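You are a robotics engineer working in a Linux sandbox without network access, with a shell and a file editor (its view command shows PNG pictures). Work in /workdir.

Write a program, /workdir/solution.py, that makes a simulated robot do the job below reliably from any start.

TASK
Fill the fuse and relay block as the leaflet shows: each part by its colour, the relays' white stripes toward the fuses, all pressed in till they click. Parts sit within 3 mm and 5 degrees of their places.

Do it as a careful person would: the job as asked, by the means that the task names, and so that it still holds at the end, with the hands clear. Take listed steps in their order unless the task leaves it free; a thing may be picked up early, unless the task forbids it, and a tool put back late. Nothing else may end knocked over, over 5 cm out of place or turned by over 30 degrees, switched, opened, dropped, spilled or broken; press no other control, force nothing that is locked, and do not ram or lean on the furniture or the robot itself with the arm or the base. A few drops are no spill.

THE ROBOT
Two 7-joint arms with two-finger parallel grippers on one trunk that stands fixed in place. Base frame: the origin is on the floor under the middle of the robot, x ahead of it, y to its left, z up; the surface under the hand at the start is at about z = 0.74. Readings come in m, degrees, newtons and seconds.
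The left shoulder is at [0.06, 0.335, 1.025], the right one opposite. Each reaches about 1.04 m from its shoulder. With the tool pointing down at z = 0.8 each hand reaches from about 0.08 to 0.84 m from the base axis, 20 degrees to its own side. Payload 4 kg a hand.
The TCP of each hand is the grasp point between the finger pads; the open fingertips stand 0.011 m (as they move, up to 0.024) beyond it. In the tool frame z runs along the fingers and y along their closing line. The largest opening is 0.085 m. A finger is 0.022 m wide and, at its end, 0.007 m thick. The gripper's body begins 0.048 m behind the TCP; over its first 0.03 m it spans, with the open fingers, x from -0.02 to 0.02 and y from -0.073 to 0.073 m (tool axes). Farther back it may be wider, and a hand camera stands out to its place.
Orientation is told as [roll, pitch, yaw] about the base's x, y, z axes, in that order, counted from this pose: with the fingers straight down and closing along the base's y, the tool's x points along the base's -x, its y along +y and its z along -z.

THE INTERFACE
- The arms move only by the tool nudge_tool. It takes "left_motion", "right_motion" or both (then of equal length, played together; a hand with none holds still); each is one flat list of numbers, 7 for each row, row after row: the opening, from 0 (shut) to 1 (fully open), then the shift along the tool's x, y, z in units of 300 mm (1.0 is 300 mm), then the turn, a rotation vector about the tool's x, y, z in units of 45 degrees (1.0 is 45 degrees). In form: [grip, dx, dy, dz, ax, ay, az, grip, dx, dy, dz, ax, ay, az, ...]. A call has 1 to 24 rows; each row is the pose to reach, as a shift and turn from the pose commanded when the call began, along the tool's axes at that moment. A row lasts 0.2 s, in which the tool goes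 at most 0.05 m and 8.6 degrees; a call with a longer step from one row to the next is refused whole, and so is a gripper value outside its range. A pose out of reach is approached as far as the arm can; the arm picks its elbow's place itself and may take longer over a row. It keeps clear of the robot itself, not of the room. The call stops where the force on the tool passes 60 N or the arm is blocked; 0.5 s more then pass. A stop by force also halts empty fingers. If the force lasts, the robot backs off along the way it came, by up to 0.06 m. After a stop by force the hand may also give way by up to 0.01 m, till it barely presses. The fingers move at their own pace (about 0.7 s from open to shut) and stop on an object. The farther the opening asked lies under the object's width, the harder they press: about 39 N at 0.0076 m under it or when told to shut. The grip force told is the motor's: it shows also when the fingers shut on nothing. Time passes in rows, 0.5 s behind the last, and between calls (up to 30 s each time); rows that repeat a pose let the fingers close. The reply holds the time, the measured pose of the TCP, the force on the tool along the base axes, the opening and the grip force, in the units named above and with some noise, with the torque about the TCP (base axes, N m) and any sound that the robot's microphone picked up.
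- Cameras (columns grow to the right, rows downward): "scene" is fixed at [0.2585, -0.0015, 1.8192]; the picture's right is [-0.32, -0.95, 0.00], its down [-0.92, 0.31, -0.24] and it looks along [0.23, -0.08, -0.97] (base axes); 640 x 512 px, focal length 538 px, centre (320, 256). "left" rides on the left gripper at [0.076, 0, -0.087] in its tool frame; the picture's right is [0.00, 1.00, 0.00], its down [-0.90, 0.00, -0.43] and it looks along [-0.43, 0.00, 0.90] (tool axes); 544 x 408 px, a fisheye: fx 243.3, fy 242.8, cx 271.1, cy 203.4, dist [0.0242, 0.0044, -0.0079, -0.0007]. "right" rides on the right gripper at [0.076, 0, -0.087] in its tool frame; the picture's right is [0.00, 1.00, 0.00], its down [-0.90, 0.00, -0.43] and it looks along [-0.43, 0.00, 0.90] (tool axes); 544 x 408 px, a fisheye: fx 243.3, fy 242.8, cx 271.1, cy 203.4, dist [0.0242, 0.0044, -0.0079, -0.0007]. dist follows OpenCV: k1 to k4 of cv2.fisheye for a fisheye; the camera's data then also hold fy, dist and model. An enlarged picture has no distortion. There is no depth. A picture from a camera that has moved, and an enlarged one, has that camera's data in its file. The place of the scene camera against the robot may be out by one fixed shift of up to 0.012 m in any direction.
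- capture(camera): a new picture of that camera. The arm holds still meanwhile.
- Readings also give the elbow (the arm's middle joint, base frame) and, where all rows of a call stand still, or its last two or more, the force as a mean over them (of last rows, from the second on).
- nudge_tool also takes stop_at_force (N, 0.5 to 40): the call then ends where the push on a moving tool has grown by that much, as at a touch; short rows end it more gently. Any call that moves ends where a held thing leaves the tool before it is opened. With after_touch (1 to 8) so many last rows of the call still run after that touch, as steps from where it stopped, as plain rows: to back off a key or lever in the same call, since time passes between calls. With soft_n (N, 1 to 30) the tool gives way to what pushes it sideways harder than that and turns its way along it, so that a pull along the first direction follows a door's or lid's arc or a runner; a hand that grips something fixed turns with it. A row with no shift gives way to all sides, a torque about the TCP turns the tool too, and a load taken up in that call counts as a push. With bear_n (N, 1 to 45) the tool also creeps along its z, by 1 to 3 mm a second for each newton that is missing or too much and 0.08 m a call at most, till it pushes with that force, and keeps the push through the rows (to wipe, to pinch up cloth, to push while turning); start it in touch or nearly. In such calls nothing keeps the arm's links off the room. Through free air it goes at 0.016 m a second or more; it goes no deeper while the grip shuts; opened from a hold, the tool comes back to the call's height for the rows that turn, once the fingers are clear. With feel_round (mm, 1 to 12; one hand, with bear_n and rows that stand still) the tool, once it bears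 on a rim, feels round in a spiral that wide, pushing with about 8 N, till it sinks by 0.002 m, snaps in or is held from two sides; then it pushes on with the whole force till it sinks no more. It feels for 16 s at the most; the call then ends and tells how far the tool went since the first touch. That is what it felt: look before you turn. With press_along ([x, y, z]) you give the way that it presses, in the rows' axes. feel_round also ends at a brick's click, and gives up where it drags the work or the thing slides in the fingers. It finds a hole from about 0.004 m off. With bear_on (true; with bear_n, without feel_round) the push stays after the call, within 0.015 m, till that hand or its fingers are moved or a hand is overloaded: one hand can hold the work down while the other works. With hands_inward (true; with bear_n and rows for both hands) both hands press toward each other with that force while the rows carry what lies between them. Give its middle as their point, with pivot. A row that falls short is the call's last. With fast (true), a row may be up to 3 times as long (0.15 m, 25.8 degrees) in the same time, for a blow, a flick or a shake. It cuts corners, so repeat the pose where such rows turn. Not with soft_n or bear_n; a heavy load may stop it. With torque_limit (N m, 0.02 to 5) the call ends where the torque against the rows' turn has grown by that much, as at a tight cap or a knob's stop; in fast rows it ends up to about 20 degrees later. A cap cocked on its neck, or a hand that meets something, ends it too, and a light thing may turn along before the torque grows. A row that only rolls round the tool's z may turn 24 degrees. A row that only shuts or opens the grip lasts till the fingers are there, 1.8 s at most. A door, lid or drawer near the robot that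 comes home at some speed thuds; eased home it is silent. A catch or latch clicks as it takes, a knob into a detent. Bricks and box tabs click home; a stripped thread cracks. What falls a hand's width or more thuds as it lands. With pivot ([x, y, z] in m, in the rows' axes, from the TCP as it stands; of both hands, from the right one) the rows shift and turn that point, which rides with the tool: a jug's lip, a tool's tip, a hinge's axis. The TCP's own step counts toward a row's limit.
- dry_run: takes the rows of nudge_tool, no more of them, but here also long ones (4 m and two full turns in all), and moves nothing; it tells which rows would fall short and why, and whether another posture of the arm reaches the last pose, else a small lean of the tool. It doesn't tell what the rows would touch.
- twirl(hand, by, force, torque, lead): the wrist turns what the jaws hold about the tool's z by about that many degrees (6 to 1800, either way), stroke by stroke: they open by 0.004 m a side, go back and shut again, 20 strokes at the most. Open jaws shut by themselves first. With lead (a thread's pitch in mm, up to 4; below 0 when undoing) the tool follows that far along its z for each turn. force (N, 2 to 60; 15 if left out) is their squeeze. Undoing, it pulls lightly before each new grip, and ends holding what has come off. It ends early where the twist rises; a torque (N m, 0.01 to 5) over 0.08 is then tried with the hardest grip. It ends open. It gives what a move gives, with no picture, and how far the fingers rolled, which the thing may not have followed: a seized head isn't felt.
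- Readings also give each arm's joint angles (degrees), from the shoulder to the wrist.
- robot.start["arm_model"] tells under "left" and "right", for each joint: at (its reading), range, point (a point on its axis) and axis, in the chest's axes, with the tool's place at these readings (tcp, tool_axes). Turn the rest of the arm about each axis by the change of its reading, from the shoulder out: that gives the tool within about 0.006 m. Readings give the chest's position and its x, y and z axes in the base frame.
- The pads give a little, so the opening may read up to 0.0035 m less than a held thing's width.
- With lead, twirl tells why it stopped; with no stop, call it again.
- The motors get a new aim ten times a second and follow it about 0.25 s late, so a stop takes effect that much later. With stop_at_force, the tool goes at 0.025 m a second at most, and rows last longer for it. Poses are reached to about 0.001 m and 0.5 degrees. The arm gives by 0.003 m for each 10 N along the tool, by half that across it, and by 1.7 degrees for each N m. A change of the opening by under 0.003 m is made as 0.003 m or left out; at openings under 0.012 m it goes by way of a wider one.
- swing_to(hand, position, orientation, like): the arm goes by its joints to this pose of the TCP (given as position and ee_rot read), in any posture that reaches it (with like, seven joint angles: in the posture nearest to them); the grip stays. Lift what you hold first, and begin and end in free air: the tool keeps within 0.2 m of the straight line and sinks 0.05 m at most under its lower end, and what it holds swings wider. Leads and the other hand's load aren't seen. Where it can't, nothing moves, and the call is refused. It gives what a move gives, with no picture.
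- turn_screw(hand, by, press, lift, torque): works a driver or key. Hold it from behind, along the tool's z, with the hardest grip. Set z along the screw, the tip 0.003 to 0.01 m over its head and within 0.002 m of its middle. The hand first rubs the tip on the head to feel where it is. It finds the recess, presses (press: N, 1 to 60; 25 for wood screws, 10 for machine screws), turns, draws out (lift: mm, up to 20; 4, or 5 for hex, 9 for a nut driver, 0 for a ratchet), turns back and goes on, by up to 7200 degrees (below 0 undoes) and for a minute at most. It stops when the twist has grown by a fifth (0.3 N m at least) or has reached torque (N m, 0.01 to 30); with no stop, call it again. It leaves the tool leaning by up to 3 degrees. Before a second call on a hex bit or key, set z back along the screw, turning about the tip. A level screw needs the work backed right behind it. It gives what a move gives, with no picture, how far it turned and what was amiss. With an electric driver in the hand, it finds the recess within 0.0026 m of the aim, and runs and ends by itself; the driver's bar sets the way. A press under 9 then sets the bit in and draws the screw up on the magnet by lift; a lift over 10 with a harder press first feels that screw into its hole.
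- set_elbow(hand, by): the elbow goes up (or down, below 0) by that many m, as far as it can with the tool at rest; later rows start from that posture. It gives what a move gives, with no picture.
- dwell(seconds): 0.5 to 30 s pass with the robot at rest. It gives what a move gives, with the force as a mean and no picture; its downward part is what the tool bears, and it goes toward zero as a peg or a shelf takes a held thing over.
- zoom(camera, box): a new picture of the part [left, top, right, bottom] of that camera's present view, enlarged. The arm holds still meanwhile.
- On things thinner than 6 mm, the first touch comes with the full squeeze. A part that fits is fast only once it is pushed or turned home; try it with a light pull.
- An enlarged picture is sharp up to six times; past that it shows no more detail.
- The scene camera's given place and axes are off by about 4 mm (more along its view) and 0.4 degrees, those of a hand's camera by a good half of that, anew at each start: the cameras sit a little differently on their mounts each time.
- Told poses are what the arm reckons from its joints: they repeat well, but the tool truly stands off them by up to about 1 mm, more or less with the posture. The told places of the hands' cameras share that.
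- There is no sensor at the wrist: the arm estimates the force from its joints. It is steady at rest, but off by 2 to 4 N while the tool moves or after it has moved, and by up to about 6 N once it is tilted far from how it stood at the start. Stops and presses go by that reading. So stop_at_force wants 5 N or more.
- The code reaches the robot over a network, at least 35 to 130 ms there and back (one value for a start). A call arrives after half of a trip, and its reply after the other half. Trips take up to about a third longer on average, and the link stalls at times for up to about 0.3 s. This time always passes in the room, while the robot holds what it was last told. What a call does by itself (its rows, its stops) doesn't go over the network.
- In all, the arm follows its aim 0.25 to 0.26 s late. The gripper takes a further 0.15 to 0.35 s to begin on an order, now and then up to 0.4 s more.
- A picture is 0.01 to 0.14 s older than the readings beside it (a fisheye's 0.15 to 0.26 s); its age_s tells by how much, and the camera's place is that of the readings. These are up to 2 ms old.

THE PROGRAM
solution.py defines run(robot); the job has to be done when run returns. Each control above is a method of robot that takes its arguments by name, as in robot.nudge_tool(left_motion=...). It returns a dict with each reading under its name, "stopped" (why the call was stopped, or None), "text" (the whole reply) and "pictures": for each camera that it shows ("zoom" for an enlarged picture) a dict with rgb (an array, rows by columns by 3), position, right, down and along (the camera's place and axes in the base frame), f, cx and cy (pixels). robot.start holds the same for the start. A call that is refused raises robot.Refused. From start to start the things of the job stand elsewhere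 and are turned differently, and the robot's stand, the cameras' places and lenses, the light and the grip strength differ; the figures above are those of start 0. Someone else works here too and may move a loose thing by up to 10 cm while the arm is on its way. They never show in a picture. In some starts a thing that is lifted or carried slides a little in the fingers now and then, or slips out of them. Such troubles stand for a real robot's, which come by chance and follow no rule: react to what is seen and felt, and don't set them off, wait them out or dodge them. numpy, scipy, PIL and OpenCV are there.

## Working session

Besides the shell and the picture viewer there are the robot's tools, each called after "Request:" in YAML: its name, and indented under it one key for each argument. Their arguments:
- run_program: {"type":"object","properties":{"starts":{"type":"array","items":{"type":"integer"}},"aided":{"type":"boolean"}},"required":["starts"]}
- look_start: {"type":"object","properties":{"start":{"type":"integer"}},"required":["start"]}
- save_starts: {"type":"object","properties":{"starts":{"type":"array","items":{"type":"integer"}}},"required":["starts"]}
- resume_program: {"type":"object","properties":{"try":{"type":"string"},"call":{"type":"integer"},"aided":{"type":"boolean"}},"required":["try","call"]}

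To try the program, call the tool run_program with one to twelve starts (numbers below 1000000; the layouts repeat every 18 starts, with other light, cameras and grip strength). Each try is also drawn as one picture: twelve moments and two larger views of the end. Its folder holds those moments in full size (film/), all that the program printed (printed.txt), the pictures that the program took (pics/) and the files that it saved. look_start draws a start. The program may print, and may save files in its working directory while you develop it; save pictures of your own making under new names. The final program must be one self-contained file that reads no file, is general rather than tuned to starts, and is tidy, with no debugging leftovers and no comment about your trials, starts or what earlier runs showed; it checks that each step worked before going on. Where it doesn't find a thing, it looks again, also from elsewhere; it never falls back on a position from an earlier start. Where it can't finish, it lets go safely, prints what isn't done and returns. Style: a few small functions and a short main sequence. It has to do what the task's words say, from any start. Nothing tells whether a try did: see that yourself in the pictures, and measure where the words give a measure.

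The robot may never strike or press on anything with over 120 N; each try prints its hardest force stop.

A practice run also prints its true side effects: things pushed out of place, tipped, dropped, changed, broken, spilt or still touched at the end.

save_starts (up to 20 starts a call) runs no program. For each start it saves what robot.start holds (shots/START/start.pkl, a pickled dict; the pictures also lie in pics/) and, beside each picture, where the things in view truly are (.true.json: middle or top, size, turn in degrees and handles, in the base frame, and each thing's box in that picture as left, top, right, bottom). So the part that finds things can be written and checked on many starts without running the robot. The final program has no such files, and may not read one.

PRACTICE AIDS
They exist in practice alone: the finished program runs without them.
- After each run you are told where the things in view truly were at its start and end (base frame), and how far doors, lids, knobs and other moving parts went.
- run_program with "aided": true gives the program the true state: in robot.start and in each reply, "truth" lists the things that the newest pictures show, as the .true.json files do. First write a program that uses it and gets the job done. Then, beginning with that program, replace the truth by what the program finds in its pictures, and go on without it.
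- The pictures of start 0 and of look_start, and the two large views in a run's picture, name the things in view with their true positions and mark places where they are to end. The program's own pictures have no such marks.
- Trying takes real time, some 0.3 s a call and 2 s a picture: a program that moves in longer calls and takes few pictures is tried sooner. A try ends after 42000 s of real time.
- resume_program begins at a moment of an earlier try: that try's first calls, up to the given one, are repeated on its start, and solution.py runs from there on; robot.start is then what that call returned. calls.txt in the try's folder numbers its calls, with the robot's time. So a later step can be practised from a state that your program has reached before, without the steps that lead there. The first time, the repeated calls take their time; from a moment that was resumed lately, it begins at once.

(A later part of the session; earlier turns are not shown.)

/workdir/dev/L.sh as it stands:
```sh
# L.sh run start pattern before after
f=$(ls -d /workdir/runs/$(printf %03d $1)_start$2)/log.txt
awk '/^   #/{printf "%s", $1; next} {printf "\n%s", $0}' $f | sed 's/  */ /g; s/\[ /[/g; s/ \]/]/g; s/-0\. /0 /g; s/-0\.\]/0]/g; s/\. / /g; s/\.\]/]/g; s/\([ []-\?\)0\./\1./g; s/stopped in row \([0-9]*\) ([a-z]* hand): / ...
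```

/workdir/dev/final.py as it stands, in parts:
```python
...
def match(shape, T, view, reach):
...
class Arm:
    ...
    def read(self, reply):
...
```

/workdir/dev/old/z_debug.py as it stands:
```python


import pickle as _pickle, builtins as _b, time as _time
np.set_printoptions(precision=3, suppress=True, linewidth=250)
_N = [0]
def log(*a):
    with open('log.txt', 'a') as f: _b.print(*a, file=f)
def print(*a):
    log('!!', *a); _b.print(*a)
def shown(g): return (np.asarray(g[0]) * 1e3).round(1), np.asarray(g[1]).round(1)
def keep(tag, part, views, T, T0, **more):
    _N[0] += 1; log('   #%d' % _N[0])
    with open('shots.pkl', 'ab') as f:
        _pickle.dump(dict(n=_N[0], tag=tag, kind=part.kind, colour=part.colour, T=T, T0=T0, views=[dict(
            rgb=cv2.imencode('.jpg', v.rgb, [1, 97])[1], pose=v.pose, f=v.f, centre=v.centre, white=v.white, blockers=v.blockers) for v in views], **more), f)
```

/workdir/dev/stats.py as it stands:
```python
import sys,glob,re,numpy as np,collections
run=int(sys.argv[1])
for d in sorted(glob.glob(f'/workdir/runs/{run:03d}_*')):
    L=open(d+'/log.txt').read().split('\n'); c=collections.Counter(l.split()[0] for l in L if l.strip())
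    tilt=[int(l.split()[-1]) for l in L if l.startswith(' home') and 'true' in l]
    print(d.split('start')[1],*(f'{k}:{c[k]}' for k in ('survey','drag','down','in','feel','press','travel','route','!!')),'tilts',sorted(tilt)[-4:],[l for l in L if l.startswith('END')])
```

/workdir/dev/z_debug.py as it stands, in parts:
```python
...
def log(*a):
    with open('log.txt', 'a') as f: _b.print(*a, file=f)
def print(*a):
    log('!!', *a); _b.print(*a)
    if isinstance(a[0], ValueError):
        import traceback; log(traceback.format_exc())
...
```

Request:
run_program:
  starts: [543,544,545,547,549,550,552,554,555,557]
  aided: false

```text
start 543: the program ran to its end; ended at 1979 s after 1130 calls; force stops 0; side effects: none; picture: runs/025_start543/film.png
truly, at the start (base frame, m): black cube relay middle [0.521, 0.508, 0.754], turned 129.0 degrees; blue cube relay middle [0.724, 0.47, 0.754], turned 159.0 degrees; grey cube relay middle [0.585, 0.355, 0.766], turned -90.0 degrees; black cube relay middle [0.776, 0.354, 0.754], turned -28.0 degrees; blue cube relay middle [0.704, 0.252, 0.754], turned 160.0 degrees; yellow blade fuse middle [0.516, -0.193, 0.763], turned -86.0 degrees; red blade fuse middle [0.805, -0.161, 0.744], turned 143.0 degrees; green blade fuse middle [0.69, -0.101, 0.744], turned -71.0 degrees; orange blade fuse middle [0.676, -0.345, 0.744], turned -173.0 degrees; yellow blade fuse middle [0.702, -0.188, 0.744], turned 103.0 degrees; blue blade fuse middle [0.484, -0.091, 0.744], turned -44.0 degrees; green cartridge fuse middle [0.402, -0.261, 0.747], turned -152.0 degrees; pink cartridge fuse middle [0.626, 0.307, 0.765], turned -78.0 degrees; yellow cartridge fuse middle [0.503, 0.325, 0.765], turned -24.0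 degrees; pink cartridge fuse middle [0.407, -0.158, 0.749], turned 137.0 degrees; red cartridge fuse middle [0.419, -0.196, 0.749], turned -142.0 degrees
truly, at the end (base frame, m): black cube relay middle [0.641, 0.048, 0.793], turned -90.0 degrees; blue cube relay middle [0.641, 0.002, 0.793], turned -90.0 degrees; grey cube relay middle [0.641, 0.094, 0.793], turned -90.0 degrees; black cube relay middle [0.641, 0.186, 0.793], turned -90.0 degrees; blue cube relay middle [0.641, 0.14, 0.793], turned -90.0 degrees; yellow blade fuse middle [0.585, 0.037, 0.79], turned -90.0 degrees; red blade fuse middle [0.585, 0.151, 0.79], turned -90.0 degrees; green blade fuse middle [0.585, 0.113, 0.79], turned -90.0 degrees; orange blade fuse middle [0.585, 0.075, 0.79], turned -90.0 degrees; yellow blade fuse middle [0.585, 0.189, 0.79], turned -90.0 degrees; blue blade fuse middle [0.585, -0.001, 0.79], turned 90.0 degrees; green cartridge fuse middle [0.531, 0.186, 0.789], turned -91.0 degrees; pink cartridge fuse middle [0.531, 0.14, 0.789], turned 90.0 degrees; yellow cartridge fuse middle [0.531, 0.094, 0.789], turned 90.0 degrees; pink cartridge fuse middle [0.531, 0.048, 0.789], turned 89.0 degrees; red cartridge fuse middle [0.531, 0.002, 0.788], turned 90.0 degrees
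the black relay is gone

start 544: the program ran to its end; ended at 1925 s after 1134 calls; force stops 0; side effects: none; picture: runs/025_start544/film.png
truly, at the start (base frame, m): black cube relay middle [0.604, 0.339, 0.766], turned -84.0 degrees; blue cube relay middle [0.68, 0.443, 0.754], turned 120.0 degrees; grey cube relay middle [0.609, 0.283, 0.766], turned -84.0 degrees; black cube relay middle [0.745, 0.262, 0.754], turned 146.0 degrees; blue cube relay middle [0.771, 0.199, 0.754], turned -52.0 degrees; yellow blade fuse middle [0.635, -0.265, 0.763], turned -90.0 degrees; red blade fuse middle [0.772, -0.34, 0.744], turned 171.0 degrees; green blade fuse middle [0.683, -0.16, 0.745], turned 108.0 degrees; orange blade fuse middle [0.502, -0.311, 0.744], turned 64.0 degrees; yellow blade fuse middle [0.881, -0.221, 0.744], turned 22.0 degrees; blue blade fuse middle [0.644, -0.159, 0.744], turned 132.0 degrees; green cartridge fuse middle [0.582, -0.381, 0.747], turned -180.0 degrees; pink cartridge fuse middle [0.641, 0.243, 0.765], turned -86.0 degrees; yellow cartridge fuse middle [0.489, 0.196, 0.747], turned 157.0 degrees; pink cartridge fuse middle [0.546, -0.161, 0.747], turned 144.0 degrees; red cartridge fuse middle [0.519, -0.289, 0.75], turned -102.0 degrees
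truly, at the end (base frame, m): black cube relay middle [0.691, -0.002, 0.794], turned -90.0 degrees; blue cube relay middle [0.691, -0.048, 0.793], turned -90.0 degrees; grey cube relay middle [0.691, 0.044, 0.793], turned -90.0 degrees; black cube relay middle [0.691, 0.136, 0.793], turned -90.0 degrees; blue cube relay middle [0.691, 0.09, 0.793], turned -90.0 degrees; yellow blade fuse middle [0.635, -0.013, 0.79], turned 90.0 degrees; red blade fuse middle [0.635, 0.101, 0.79], turned -90.0 degrees; green blade fuse middle [0.635, 0.063, 0.79], turned -90.0 degrees; orange blade fuse middle [0.635, 0.025, 0.79], turned -90.0 degrees; yellow blade fuse middle [0.635, 0.139, 0.79], turned -90.0 degrees; blue blade fuse middle [0.635, -0.051, 0.79], turned -90.0 degrees; green cartridge fuse middle [0.581, 0.136, 0.789], turned 89.0 degrees; pink cartridge fuse middle [0.581, -0.002, 0.788], turned 89.0 degrees; yellow cartridge fuse middle [0.581, 0.044, 0.789], turned -91.0 degrees; pink cartridge fuse middle [0.581, 0.09, 0.789], turned 89.0 degrees; red cartridge fuse middle [0.581, -0.048, 0.789], turned -89.0 degrees
no hold on the blue relay

start 545: the program ran to its end; ended at 1687 s after 966 calls; force stops 0; side effects: none; picture: runs/025_start545/film.png
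truly, at the start (base frame, m): black cube relay middle [0.573, 0.384, 0.766], turned -86.0 degrees; blue cube relay middle [0.629, 0.387, 0.766], turned -86.0 degrees; grey cube relay middle [0.577, 0.328, 0.766], turned -86.0 degrees; black cube relay middle [0.633, 0.331, 0.766], turned -86.0 degrees; blue cube relay middle [0.636, 0.275, 0.766], turned -86.0 degrees; yellow blade fuse middle [0.585, -0.265, 0.763], turned -90.0 degrees; red blade fuse middle [0.737, -0.389, 0.744], turned -74.0 degrees; green blade fuse middle [0.641, -0.209, 0.763], turned -90.0 degrees; orange blade fuse middle [0.585, -0.321, 0.763], turned -90.0 degrees; yellow blade fuse middle [0.684, -0.145, 0.744], turned -92.0 degrees; blue blade fuse middle [0.601, -0.146, 0.744], turned 24.0 degrees; green cartridge fuse middle [0.444, -0.325, 0.747], turned 164.0 degrees; pink cartridge fuse middle [0.587, 0.186, 0.747], turned 89.0 degrees; yellow cartridge fuse middle [0.451, 0.162, 0.747], turned -154.0 degrees; pink cartridge fuse middle [0.486, -0.16, 0.747], turned -60.0 degrees; red cartridge fuse middle [0.467, -0.235, 0.747], turned 71.0 degrees
truly, at the end (base frame, m): black cube relay middle [0.641, 0.136, 0.793], turned -90.0 degrees; blue cube relay middle [0.641, -0.048, 0.793], turned -90.0 degrees; grey cube relay middle [0.641, 0.044, 0.793], turned -90.0 degrees; black cube relay middle [0.641, -0.002, 0.793], turned -90.0 degrees; blue cube relay middle [0.641, 0.09, 0.793], turned -90.0 degrees; yellow blade fuse middle [0.585, -0.013, 0.79], turned -90.0 degrees; red blade fuse middle [0.585, 0.101, 0.79], turned -90.0 degrees; green blade fuse middle [0.585, 0.063, 0.79], turned 90.0 degrees; orange blade fuse middle [0.585, 0.025, 0.79], turned -90.0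 degrees; green cartridge fuse middle [0.531, 0.136, 0.789], turned 91.0 degrees; pink cartridge fuse middle [0.531, -0.002, 0.789], turned 89.0 degrees; yellow cartridge fuse middle [0.531, 0.044, 0.789], turned 90.0 degrees; pink cartridge fuse middle [0.531, 0.09, 0.789], turned 90.0 degrees; red cartridge fuse middle [0.531, -0.048, 0.788], turned 89.0 degrees; white harness plug middle [0.625, -0.099, 0.799], turned -90.0 degrees; brown harness plug middle [0.545, -0.099, 0.799], turned -90.0 degrees

start 547: the program ran to its end; ended at 2003 s after 1159 calls; force stops 0; side effects: none; picture: runs/025_start547/film.png
truly, at the start (base frame, m): black cube relay middle [0.587, 0.341, 0.766], turned -80.0 degrees; blue cube relay middle [0.628, 0.452, 0.754], turned -11.0 degrees; grey cube relay middle [0.597, 0.286, 0.766], turned -80.0 degrees; black cube relay middle [0.749, 0.29, 0.754], turned -86.0 degrees; blue cube relay middle [0.769, 0.16, 0.754], turned -83.0 degrees; yellow blade fuse middle [0.635, -0.265, 0.763], turned -90.0 degrees; red blade fuse middle [0.691, -0.321, 0.763], turned -90.0 degrees; green blade fuse middle [0.773, -0.115, 0.744], turned 154.0 degrees; orange blade fuse middle [0.506, -0.407, 0.744], turned -79.0 degrees; yellow blade fuse middle [0.691, -0.265, 0.763], turned -90.0 degrees; blue blade fuse middle [0.635, -0.209, 0.763], turned -90.0 degrees; green cartridge fuse middle [0.544, -0.378, 0.749], turned 103.0 degrees; pink cartridge fuse middle [0.606, 0.231, 0.772], turned -80.0 degrees; yellow cartridge fuse middle [0.543, 0.227, 0.765], turned -42.0 degrees; pink cartridge fuse middle [0.582, -0.161, 0.747], turned 66.0 degrees; red cartridge fuse middle [0.48, -0.292, 0.747], turned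 12.0 degrees
truly, at the end (base frame, m): black cube relay middle [0.691, -0.002, 0.793], turned -91.0 degrees; blue cube relay middle [0.691, 0.09, 0.793], turned -90.0 degrees; grey cube relay middle [0.691, 0.044, 0.794], turned -90.0 degrees; black cube relay middle [0.691, 0.136, 0.793], turned -90.0 degrees; blue cube relay middle [0.691, -0.048, 0.793], turned -90.0 degrees; yellow blade fuse middle [0.635, -0.013, 0.79], turned 90.0 degrees; red blade fuse middle [0.635, 0.101, 0.79], turned -90.0 degrees; green blade fuse middle [0.635, 0.063, 0.79], turned -90.0 degrees; orange blade fuse middle [0.635, 0.025, 0.79], turned -90.0 degrees; yellow blade fuse middle [0.635, 0.139, 0.79], turned -90.0 degrees; blue blade fuse middle [0.635, -0.051, 0.79], turned -90.0 degrees; green cartridge fuse middle [0.581, 0.136, 0.789], turned 89.0 degrees; pink cartridge fuse middle [0.581, -0.002, 0.789], turned -89.0 degrees; yellow cartridge fuse middle [0.581, 0.044, 0.789], turned 90.0 degrees; pink cartridge fuse middle [0.581, 0.09, 0.789], turned 91.0 degrees; red cartridge fuse middle [0.581, -0.048, 0.789], turned 91.0 degrees
the black relay is gone
the blue relay slipped out

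start 549: the program ran to its end; ended at 1925 s after 1080 calls; force stops 0; side effects: none; picture: runs/025_start549/film.png
truly, at the start (base frame, m): black cube relay middle [0.641, 0.387, 0.766], turned -89.0 degrees; blue cube relay middle [0.828, 0.29, 0.754], turned 63.0 degrees; grey cube relay middle [0.642, 0.331, 0.766], turned -89.0 degrees; black cube relay middle [0.698, 0.332, 0.766], turned -89.0 degrees; blue cube relay middle [0.701, 0.206, 0.754], turned 175.0 degrees; yellow blade fuse middle [0.635, -0.265, 0.763], turned -90.0 degrees; red blade fuse middle [0.869, -0.301, 0.744], turned 76.0 degrees; green blade fuse middle [0.761, -0.213, 0.744], turned 105.0 degrees; orange blade fuse middle [0.699, -0.415, 0.744], turned 46.0 degrees; yellow blade fuse middle [0.768, -0.147, 0.744], turned -7.0 degrees; blue blade fuse middle [0.635, -0.209, 0.763], turned -90.0 degrees; green cartridge fuse middle [0.514, -0.374, 0.747], turned -74.0 degrees; pink cartridge fuse middle [0.612, 0.198, 0.749], turned -134.0 degrees; yellow cartridge fuse middle [0.528, 0.274, 0.747], turned -49.0 degrees; pink cartridge fuse middle [0.559, -0.159, 0.747], turned -159.0 degrees; red cartridge fuse middle [0.535, -0.301, 0.747], turned -28.0 degrees
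truly, at the end (base frame, m): black cube relay middle [0.691, 0.136, 0.793], turned -90.0 degrees; blue cube relay middle [0.691, 0.09, 0.793], turned -90.0 degrees; grey cube relay middle [0.691, 0.044, 0.794], turned -90.0 degrees; black cube relay middle [0.691, -0.002, 0.794], turned -90.0 degrees; blue cube relay middle [0.691, -0.048, 0.793], turned -90.0 degrees; yellow blade fuse middle [0.635, -0.013, 0.79], turned 90.0 degrees; red blade fuse middle [0.635, 0.101, 0.79], turned -90.0 degrees; green blade fuse middle [0.635, 0.063, 0.79], turned 90.0 degrees; orange blade fuse middle [0.635, 0.025, 0.79], turned -90.0 degrees; yellow blade fuse middle [0.635, 0.139, 0.79], turned 90.0 degrees; blue blade fuse middle [0.635, -0.051, 0.79], turned -90.0 degrees; green cartridge fuse middle [0.581, 0.136, 0.789], turned 91.0 degrees; pink cartridge fuse middle [0.581, 0.09, 0.789], turned -91.0 degrees; yellow cartridge fuse middle [0.581, 0.044, 0.789], turned 89.0 degrees; pink cartridge fuse middle [0.581, -0.002, 0.789], turned 89.0 degrees; red cartridge fuse middle [0.581, -0.048, 0.789], turned 91.0 degrees
no hold on the yellow blade

start 550: the program ran to its end; ended at 2005 s after 1171 calls; force stops 0; side effects: none; picture: runs/025_start550/film.png
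truly, at the start (base frame, m): black cube relay middle [0.593, 0.331, 0.754], turned -171.0 degrees; blue cube relay middle [0.787, 0.257, 0.754], turned 104.0 degrees; grey cube relay middle [0.585, 0.205, 0.766], turned -90.0 degrees; black cube relay middle [0.641, 0.205, 0.766], turned -90.0 degrees; blue cube relay middle [0.713, 0.051, 0.754], turned -136.0 degrees; yellow blade fuse middle [0.585, -0.365, 0.763], turned -90.0 degrees; red blade fuse middle [0.641, -0.421, 0.763], turned -90.0 degrees; green blade fuse middle [0.699, -0.173, 0.744], turned -174.0 degrees; orange blade fuse middle [0.647, -0.516, 0.744], turned 65.0 degrees; yellow blade fuse middle [0.731, -0.362, 0.744], turned -45.0 degrees; blue blade fuse middle [0.585, -0.309, 0.763], turned -90.0 degrees; green cartridge fuse middle [0.469, -0.438, 0.747], turned -10.0 degrees; pink cartridge fuse middle [0.553, 0.101, 0.749], turned -169.0 degrees; yellow cartridge fuse middle [0.477, 0.111, 0.747], turned 40.0 degrees; pink cartridge fuse middle [0.47, -0.282, 0.747], turned -14.0 degrees; red cartridge fuse middle [0.481, -0.387, 0.747], turned 75.0 degrees
truly, at the end (base frame, m): black cube relay middle [0.641, 0.036, 0.793], turned -90.0 degrees; blue cube relay middle [0.641, -0.01, 0.793], turned -90.0 degrees; grey cube relay middle [0.641, -0.056, 0.793], turned -91.0 degrees; black cube relay middle [0.641, -0.102, 0.793], turned -90.0 degrees; blue cube relay middle [0.641, -0.148, 0.793], turned -90.0 degrees; yellow blade fuse middle [0.585, -0.113, 0.79], turned -90.0 degrees; red blade fuse middle [0.585, 0.001, 0.79], turned -90.0 degrees; green blade fuse middle [0.585, -0.037, 0.79], turned -90.0 degrees; orange blade fuse middle [0.585, -0.075, 0.79], turned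 -90.0 degrees; yellow blade fuse middle [0.585, 0.039, 0.79], turned 90.0 degrees; blue blade fuse middle [0.585, -0.151, 0.79], turned -90.0 degrees; green cartridge fuse middle [0.531, 0.036, 0.789], turned 89.0 degrees; pink cartridge fuse middle [0.531, -0.01, 0.789], turned 91.0 degrees; yellow cartridge fuse middle [0.531, -0.056, 0.789], turned 90.0 degrees; pink cartridge fuse middle [0.531, -0.102, 0.789], turned 90.0 degrees; red cartridge fuse middle [0.531, -0.148, 0.789], turned -89.0 degrees
the green blade slipped out

start 552: the program ran to its end; ended at 1810 s after 1108 calls; force stops 0; side effects: none; picture: runs/025_start552/film.png
truly, at the start (base frame, m): black cube relay middle [0.56, 0.386, 0.766], turned -95.0 degrees; blue cube relay middle [0.85, 0.242, 0.754], turned -173.0 degrees; grey cube relay middle [0.554, 0.33, 0.766], turned -95.0 degrees; black cube relay middle [0.61, 0.325, 0.766], turned -95.0 degrees; blue cube relay middle [0.722, 0.253, 0.754], turned -171.0 degrees; yellow blade fuse middle [0.484, -0.28, 0.763], turned -91.0 degrees; red blade fuse middle [0.8, -0.318, 0.744], turned 19.0 degrees; green blade fuse middle [0.693, -0.158, 0.744], turned -7.0 degrees; orange blade fuse middle [0.483, -0.336, 0.763], turned -91.0 degrees; yellow blade fuse middle [0.54, -0.282, 0.763], turned -91.0 degrees; blue blade fuse middle [0.449, -0.065, 0.744], turned -38.0 degrees; green cartridge fuse middle [0.374, -0.305, 0.754], turned -85.0 degrees; pink cartridge fuse middle [0.611, 0.197, 0.747], turned -176.0 degrees; yellow cartridge fuse middle [0.492, 0.299, 0.765], turned 103.0 degrees; pink cartridge fuse middle [0.488, -0.144, 0.747], turned 10.0 degrees; red cartridge fuse middle [0.426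, -0.228, 0.765], turned 58.0 degrees
truly, at the end (base frame, m): black cube relay middle [0.641, -0.002, 0.793], turned -90.0 degrees; blue cube relay middle [0.641, -0.048, 0.793], turned -90.0 degrees; grey cube relay middle [0.641, 0.044, 0.793], turned -90.0 degrees; black cube relay middle [0.641, 0.136, 0.793], turned -90.0 degrees; blue cube relay middle [0.641, 0.09, 0.793], turned -90.0 degrees; yellow blade fuse middle [0.585, -0.013, 0.79], turned -90.0 degrees; red blade fuse middle [0.585, 0.101, 0.79], turned -90.0 degrees; green blade fuse middle [0.585, 0.063, 0.79], turned 90.0 degrees; orange blade fuse middle [0.585, 0.025, 0.79], turned -90.0 degrees; yellow blade fuse middle [0.585, 0.139, 0.79], turned 90.0 degrees; blue blade fuse middle [0.585, -0.051, 0.79], turned -90.0 degrees; green cartridge fuse middle [0.531, 0.136, 0.789], turned -89.0 degrees; pink cartridge fuse middle [0.531, 0.09, 0.789], turned 89.0 degrees; yellow cartridge fuse middle [0.531, 0.044, 0.789], turned 90.0 degrees; pink cartridge fuse middle [0.531, -0.002, 0.789], turned 90.0 degrees; red cartridge fuse middle [0.531, -0.048, 0.789], turned -89.0 degrees
the red cartridge is not home

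start 554: the program ran to its end; ended at 1650 s after 965 calls; force stops 0; side effects: none; picture: runs/025_start554/film.png
truly, at the start (base frame, m): black cube relay middle [0.672, 0.402, 0.766], turned -78.0 degrees; blue cube relay middle [0.727, 0.413, 0.766], turned -78.0 degrees; grey cube relay middle [0.683, 0.347, 0.766], turned -78.0 degrees; black cube relay middle [0.738, 0.358, 0.766], turned -78.0 degrees; blue cube relay middle [0.768, 0.188, 0.754], turned 103.0 degrees; yellow blade fuse middle [0.63, -0.258, 0.763], turned -86.0 degrees; red blade fuse middle [0.766, -0.43, 0.744], turned 81.0 degrees; green blade fuse middle [0.681, -0.198, 0.763], turned -86.0 degrees; orange blade fuse middle [0.605, -0.396, 0.744], turned 110.0 degrees; yellow blade fuse middle [0.685, -0.254, 0.763], turned -86.0 degrees; blue blade fuse middle [0.625, -0.202, 0.763], turned -86.0 degrees; green cartridge fuse middle [0.529, -0.326, 0.754], turned -79.0 degrees; pink cartridge fuse middle [0.696, 0.274, 0.765], turned -41.0 degrees; yellow cartridge fuse middle [0.483, 0.231, 0.747], turned -29.0 degrees; pink cartridge fuse middle [0.533, -0.244, 0.758], turned -114.0 degrees; red cartridge fuse middle [0.574, -0.262, 0.772], turned -86.0 degrees
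truly, at the end (base frame, m): black cube relay middle [0.691, 0.136, 0.793], turned -90.0 degrees; blue cube relay middle [0.691, -0.048, 0.794], turned -90.0 degrees; grey cube relay middle [0.691, 0.044, 0.793], turned -90.0 degrees; black cube relay middle [0.691, -0.002, 0.793], turned -90.0 degrees; blue cube relay middle [0.691, 0.09, 0.793], turned -90.0 degrees; yellow blade fuse middle [0.635, 0.139, 0.79], turned -90.0 degrees; red blade fuse middle [0.635, 0.101, 0.79], turned -90.0 degrees; green blade fuse middle [0.635, 0.063, 0.79], turned -90.0 degrees; orange blade fuse middle [0.635, 0.025, 0.79], turned -90.0 degrees; yellow blade fuse middle [0.635, -0.013, 0.79], turned 90.0 degrees; blue blade fuse middle [0.635, -0.051, 0.79], turned -90.0 degrees; green cartridge fuse middle [0.581, 0.136, 0.789], turned -90.0 degrees; pink cartridge fuse middle [0.581, 0.09, 0.789], turned 91.0 degrees; yellow cartridge fuse middle [0.581, 0.044, 0.789], turned 90.0 degrees; pink cartridge fuse middle [0.581, -0.002, 0.789], turned 91.0 degrees; red cartridge fuse middle [0.581, -0.048, 0.789], turned 91.0 degrees

start 555: the program ran to its end; ended at 1969 s after 1173 calls; force stops 0; side effects: none; picture: runs/025_start555/film.png
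truly, at the start (base frame, m): black cube relay middle [0.577, 0.419, 0.754], turned -59.0 degrees; blue cube relay middle [0.641, 0.361, 0.766], turned -90.0 degrees; grey cube relay middle [0.585, 0.305, 0.766], turned -90.0 degrees; black cube relay middle [0.641, 0.305, 0.766], turned -90.0 degrees; blue cube relay middle [0.701, 0.171, 0.754], turned 11.0 degrees; yellow blade fuse middle [0.585, -0.265, 0.763], turned -90.0 degrees; red blade fuse middle [0.667, -0.387, 0.744], turned 137.0 degrees; green blade fuse middle [0.76, -0.171, 0.744], turned -3.0 degrees; orange blade fuse middle [0.585, -0.321, 0.763], turned -90.0 degrees; yellow blade fuse middle [0.641, -0.265, 0.763], turned -90.0 degrees; blue blade fuse middle [0.462, -0.071, 0.744], turned -178.0 degrees; green cartridge fuse middle [0.521, -0.298, 0.765], turned 121.0 degrees; pink cartridge fuse middle [0.6, 0.187, 0.747], turned -85.0 degrees; yellow cartridge fuse middle [0.452, 0.229, 0.747], turned 117.0 degrees; pink cartridge fuse middle [0.559, -0.144, 0.749], turned 93.0 degrees; red cartridge fuse middle [0.475, -0.23, 0.747], turned 11.0 degrees
truly, at the end (base frame, m): black cube relay middle [0.641, -0.002, 0.793], turned -90.0 degrees; blue cube relay middle [0.641, 0.09, 0.793], turned -90.0 degrees; grey cube relay middle [0.641, 0.044, 0.793], turned -90.0 degrees; black cube relay middle [0.641, 0.136, 0.793], turned -90.0 degrees; blue cube relay middle [0.641, -0.048, 0.793], turned -90.0 degrees; yellow blade fuse middle [0.585, -0.013, 0.79], turned -90.0 degrees; red blade fuse middle [0.585, 0.101, 0.79], turned 90.0 degrees; green blade fuse middle [0.585, 0.063, 0.79], turned -90.0 degrees; orange blade fuse middle [0.585, 0.025, 0.79], turned -90.0 degrees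; yellow blade fuse middle [0.585, 0.139, 0.79], turned 90.0 degrees; blue blade fuse middle [0.585, -0.051, 0.79], turned 90.0 degrees; green cartridge fuse middle [0.531, 0.136, 0.789], turned 89.0 degrees; pink cartridge fuse middle [0.531, 0.09, 0.789], turned -89.0 degrees; yellow cartridge fuse middle [0.531, 0.044, 0.789], turned 91.0 degrees; pink cartridge fuse middle [0.531, -0.002, 0.789], turned -92.0 degrees; red cartridge fuse middle [0.531, -0.048, 0.789], turned 89.0 degrees
no hold on the pink cartridge
the pink cartridge slipped out

start 557: the program ran to its end; ended at 1949 s after 1130 calls; force stops 0; side effects: none; picture: runs/025_start557/film.png
truly, at the start (base frame, m): black cube relay middle [0.585, 0.411, 0.766], turned -90.0 degrees; blue cube relay middle [0.741, 0.433, 0.754], turned -73.0 degrees; grey cube relay middle [0.585, 0.355, 0.766], turned -90.0 degrees; black cube relay middle [0.721, 0.31, 0.754], turned -1.0 degrees; blue cube relay middle [0.726, 0.233, 0.754], turned -125.0 degrees; yellow blade fuse middle [0.585, -0.215, 0.763], turned -90.0 degrees; red blade fuse middle [0.745, -0.319, 0.744], turned -114.0 degrees; green blade fuse middle [0.709, -0.12, 0.744], turned -108.0 degrees; orange blade fuse middle [0.424, -0.275, 0.744], turned 129.0 degrees; yellow blade fuse middle [0.786, -0.211, 0.744], turned 169.0 degrees; blue blade fuse middle [0.469, 0.018, 0.744], turned 114.0 degrees; green cartridge fuse middle [0.509, -0.318, 0.749], turned -158.0 degrees; pink cartridge fuse middle [0.589, 0.245, 0.747], turned -160.0 degrees; yellow cartridge fuse middle [0.491, 0.265, 0.749], turned -164.0 degrees; pink cartridge fuse middle [0.483, -0.149, 0.747], turned -178.0 degrees; red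 cartridge fuse middle [0.484, -0.222, 0.747], turned 159.0 degrees
truly, at the end (base frame, m): black cube relay middle [0.641, 0.048, 0.793], turned -90.0 degrees; blue cube relay middle [0.641, 0.14, 0.793], turned -90.0 degrees; grey cube relay middle [0.641, 0.094, 0.793], turned -90.0 degrees; black cube relay middle [0.641, 0.186, 0.793], turned -90.0 degrees; blue cube relay middle [0.641, 0.002, 0.793], turned -90.0 degrees; yellow blade fuse middle [0.585, 0.189, 0.79], turned 90.0 degrees; red blade fuse middle [0.585, 0.151, 0.79], turned -90.0 degrees; green blade fuse middle [0.585, 0.113, 0.79], turned -90.0 degrees; orange blade fuse middle [0.585, 0.075, 0.79], turned -90.0 degrees; yellow blade fuse middle [0.585, 0.037, 0.79], turned -90.0 degrees; blue blade fuse middle [0.585, -0.001, 0.79], turned -90.0 degrees; green cartridge fuse middle [0.531, 0.186, 0.789], turned 90.0 degrees; pink cartridge fuse middle [0.531, 0.14, 0.789], turned 91.0 degrees; yellow cartridge fuse middle [0.531, 0.094, 0.789], turned 91.0 degrees; pink cartridge fuse middle [0.531, 0.048, 0.789], turned 91.0 degrees; red cartridge fuse middle [0.531, 0.002, 0.789], turned 91.0 degrees
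the yellow blade is gone
```

```bash
cd /workdir/dev; mkdir -p old5; cp [a-g]_*.py z_debug.py final.py old5/; python stats.py 25 | sed 's/tilts \[\]//; s/elbows.*//'; W=150 bash L.sh 25 552 'not home' 22 22; cat > hm.py <<'EOF'
import sys,glob,re,numpy as np
def nums(s): return [float(x) for x in re.findall(r'-?\d+\.?\d*',s)]
for run in map(int,sys.argv[1:]):
  for d in sorted(glob.glob(f'/workdir/runs/{run:03d}_*')):
    L=open(d+'/log.txt').read().split('\n')
    for i,l in enumerate(L):
        m=re.match(r'\d+ (\w+) (\w+) \d (\w+) (\w) \[(\d+), (\d+)\]',l)
        if m: job=m.groups()
        if l.startswith(' home'):
            n=nums(l)
            if np.linalg.norm(n[2:5])>2.5 or np.linalg.norm(n[5:8])>3.5: print(run,d.split('start')[1],L[i+1].strip(),*job[:2],n)
EOF
python hm.py 24 25 | head -40
```

```text
543 survey:2 drag:1 down:27 in:18 feel:0 press:54 travel:1 route:0 !!:1  ['END 18 1979.1 259MB 361s 
544 survey:2 drag:1 down:27 in:18 feel:0 press:45 travel:0 route:0 !!:1  ['END 18 1925.3 257MB 368s 
545 survey:1 drag:1 down:22 in:18 feel:0 press:55 travel:0 route:0 !!:0  ['END 18 1687.3 256MB 224s 
547 survey:3 drag:0 down:26 in:18 feel:0 press:46 travel:1 route:0 !!:2  ['END 18 2002.8 269MB 488s 
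549 survey:2 drag:1 down:26 in:18 feel:0 press:45 travel:0 route:0 !!:1  ['END 18 1925.3 260MB 315s 
550 survey:2 drag:0 down:28 in:19 feel:1 press:54 travel:1 route:0 !!:1  ['END 18 2004.6 256MB 297s 
552 survey:2 drag:0 down:26 in:19 feel:0 press:58 travel:0 route:2 !!:1  ['END 18 1809.8 252MB 263s 
554 survey:1 drag:0 down:23 in:20 feel:2 press:45 travel:1 route:2 !!:0  ['END 18 1649.9 252MB 206s 
555 survey:3 drag:0 down:27 in:18 feel:0 press:54 travel:1 route:0 !!:2  ['END 18 1969.2 267MB 329s 
557 survey:2 drag:0 down:27 in:18 feel:0 press:54 travel:0 route:0 !!:1  ['END 18 1948.6 260MB 311s 
1345 red cartridge 4 left y [36, 52] [.425 -.228 .765] [.53 -.048 .789]
 seen red cartridge 512 .83 [1.1 1 -.5] [1.4 2.3 .9]#86
 down False [.2 .5 -.1] [.6 0 -.2] [.4 -1.2 -1.2] .0281
 held .71 .93 [.1 -.6 -1.9] [1 0 -1.3] .018#87
 block .89 [.7 .1 0] [.2 .1 .1] 1
 held .71 .92 [.4 .2 .2] [.2 0 .1] .018#88
 in [-.6 -.3 6.8] [0 -.1 -.2] [0 -1 3] 0
 bear 8 [-.8 .1 .8] [-.4 -.9 -.2] [-1 -1 10] 0
 bear 15 [-1.1 0 .6] [-.6 -1.6 -.1] [-2 1 20] 0
 bear 22 [-1.1 0 .3] [-.9 -2.4 0] [-1 0 26] 0
 bear 30 [-1.9 .4 -.5] [-1.1 -2.8 .2] [-1 0 33] 0
 eased [-1.3 -.1 0] [-.1 -.6 0] [-1 1 8] 0
 held .85 .92 [-5 0 -.6] [.4 0 -.6] .018#89
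 home 347 .94 [1 0 1.6] [-179.2 1.8 -.8] #90
 before False False
 touch [.4 -.3 .1] [.4 0 -.2] [-1 0 4]
 press 10 [.3 -.2 .1] [.2 -.2 -.2] [0 0 10] 0
 press 20 [.1 -.1 0] [-.2 -.6 -.2] [0 -1 20] 0
 press 32 [0 0 0] [-.4 -1 -.2] [-1 1 33] 0
 press 45 [-.3 .4 -.1] [-.8 -1.3 -.2] [-1 2 45] 0
 more [-.3 .4 -.2] [-.9 -1.5 -.2] [-.6 3.7 52.9] 0
 home 353 .95 [.8 .2 .1] [-179.7 1.6 -.1] #91
!! the red cartridge is not home
survey missing [] 251MB 246s [584.655 43.403 785.001] -.18
1466 red cartridge 4 right x [58, 30] [.53 -.05 .791] [.41 -.125 .749]
 seen red cartridge 205 .94 [-.1 1.1 -1.8] [-3.5 -.2 -1.9]#92
 down False [-.2 .5 -.1] [0 -.1 .2] [.8 .8 1.5] .0252
 held .87 .96 [.6 .1 1.2] [-.5 0 .6] .0149#93
 set False [-.5 .1 .5] [.1 -.1 -.1] [.6 .6 4.2]
1528 red cartridge 4 right x [60, 30] [.41 -.125 .749] [.53 -.048 .789]
 seen red cartridge 519 .96 [.7 .1 .1] [-.1 0 1.2]#94
 down False [-.2 -.1 .5] [0 -.1 0] [1.6 1.6 4.3] .0257
 held .81 .93 [.6 -.2 .1] [.7 .2 1] .0151#95
 block .9 [-.4 -.2 0] [0 .1 .2] 1
 held .84 .94 [-.1 -.1 -.1] [.2 0 .3] .0149#96
 in [.4 0 8.8] [.1 -.1 -.1] [1 0 3] 0
 bear 8 [.5 0 7.4] [.4 -.3 -.2] [1 1 5] 0
 bear 15 [.8 -.1 4.4] [.7 -.4 0] [1 -1 12] 0
 bear 22 [.5 -.3 .1] [.7 -.4 0] [1 0 20] 1
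 eased [.6 -.2 .1] [.1 0 -.1] [1 0 3] 1
 home 424 .96 [.1 -.5 .9] [.1 -.1 1.5] #97
 before True True
 touch [.9 .1 -.1] [.2 -.1 .2] [-1 0 6]
 press 10 [.8 .1 -.1] [.2 -.3 .2] [0 0 8] 0
 press 20 [.7 .1 -.2] [.5 -.5 .2] [0 -1 19] 0
24 217 #16 grey relay [677.0, 0.91, 0.0, -1.9, 3.4, -2.5, -2.0, -0.6]
24 217 #17 grey relay [658.0, 0.91, -0.1, -1.4, 1.9, -3.0, -1.9, -0.6]
24 217 #36 yellow blade [444.0, 0.75, 0.0, 0.8, 5.1, -2.9, -0.5, -0.0]
24 217 #78 pink cartridge [471.0, 0.94, -0.8, 0.9, 5.8, -1.0, -3.8, -0.2]
24 360 #17 grey relay [672.0, 0.91, -0.1, -1.0, 2.6, -3.1, -1.0, -0.0]
24 360 #92 yellow cartridge [426.0, 0.94, -0.5, -1.3, 2.9, -0.7, -3.0, 0.1]
24 360 #106 red cartridge [449.0, 0.95, 0.4, 1.4, 2.5, -1.4, 2.7, 1.0]
24 366 #41 red blade [491.0, 0.83, 1.0, 0.1, 2.6, -0.2, 0.8, -0.0]
24 366 #45 green blade [468.0, 0.81, 0.8, -0.2, 2.1, -0.4, 3.5, -1.2]
24 366 #92 red cartridge [333.0, 0.87, 0.3, -1.1, 2.2, 2.5, -3.0, 1.2]
24 366 #93 red cartridge [363.0, 0.87, 0.5, -3.2, 4.8, -2.8, 2.8, -0.8]
24 366 #98 white plug [566.0, 0.91, 0.7, -0.9, 4.0, 3.7, -0.5, -0.2]
24 367 #13 blue relay [946.0, 0.88, 0.6, -0.2, -0.5, -0.2, -4.4, -0.8]
24 367 #124 red blade [347.0, 0.92, 1.5, -0.6, 4.2, -1.8, -0.3, 0.4]
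24 367 #165 pink cartridge [198.0, 0.7, 1.0, -0.8, 3.8, -178.9, 1.8, -1.1]
24 367 #181 red cartridge [253.0, 0.9, 0.1, -0.1, 2.8, -178.0, -1.4, 6.8]
24 367 #187 white plug [117.0, 0.53, -1.3, 0.5, -2.7, 0.5, -0.2, 0.9]
24 367 #194 brown plug [317.0, 0.63, -0.3, 1.8, -2.2, 1.0, 1.0, 1.0]
24 368 #9 blue relay [1045.0, 0.94, 0.3, -0.5, 1.0, -3.3, -1.6, 0.0]
24 368 #42 green blade [505.0, 0.86, 0.3, -0.7, 3.8, 0.0, -0.3, 0.1]
24 368 #92 red cartridge [364.0, 0.88, -0.0, -2.3, 3.6, -2.9, 2.4, -1.3]
24 368 #102 brown plug [610.0, 0.89, -0.1, -0.6, 4.3, 0.1, 0.1, 0.2]
24 373 #7 black relay [663.0, 0.82, -1.1, -1.3, 2.6, -2.3, -1.8, -0.2]
24 373 #79 pink cartridge [357.0, 0.84, -1.1, -1.4, 3.4, -0.5, -3.4, 0.7]
24 373 #104 white plug [556.0, 0.92, 0.7, 0.9, 4.5, -3.6, -0.1, 0.4]
24 376 #16 grey relay [755.0, 0.92, -0.4, -1.5, 2.7, -3.9, -1.6, -0.5]
24 376 #36 yellow blade [325.0, 0.66, -0.1, 2.5, 4.2, 10.4, 2.5, -1.6]
24 376 #67 blue blade [299.0, 0.64, -0.0, -1.8, 2.5, -10.9, 1.6, 0.9]
25 543 #57 orange blade [462.0, 0.84, -0.9, 0.2, 1.6, 0.4, -3.9, 1.0]
25 543 #99 red cartridge [308.0, 0.86, -0.2, -0.7, 2.4, -1.6, -1.6, 0.1]
25 543 #112 white plug [469.0, 0.91, -1.1, -0.6, 3.6, 2.8, 0.2, 0.1]
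25 544 #89 yellow cartridge [260.0, 0.91, 0.2, 0.2, 2.6, 178.7, -0.4, -7.8]
25 544 #95 pink cartridge [244.0, 0.81, 2.0, 0.0, 1.8, 179.0, -0.7, 3.2]
25 545 #14 grey relay [754.0, 0.93, -0.3, -1.3, 2.3, -1.7, 0.9, -0.0]
25 545 #24 blue relay [1015.0, 0.94, 0.3, -0.4, 0.9, -3.4, -0.9, -0.5]
25 545 #90 red cartridge [332.0, 0.89, -0.1, -0.3, 1.1, 4.5, -0.8, -0.9]
25 545 #96 white plug [761.0, 0.93, 1.1, 0.7, 4.4, -3.6, 0.8, 0.3]
25 547 #16 blue relay [1062.0, 0.97, -0.4, -1.0, 4.2, -0.1, -0.5, 0.2]
25 550 #14 blue relay [928.0, 0.88, -0.1, -1.9, 4.0, -5.5, -1.2, 0.2]
25 550 #33 blue relay [775.0, 0.73, 0.7, -0.2, -0.3, 0.2, -3.6, -1.7]
```

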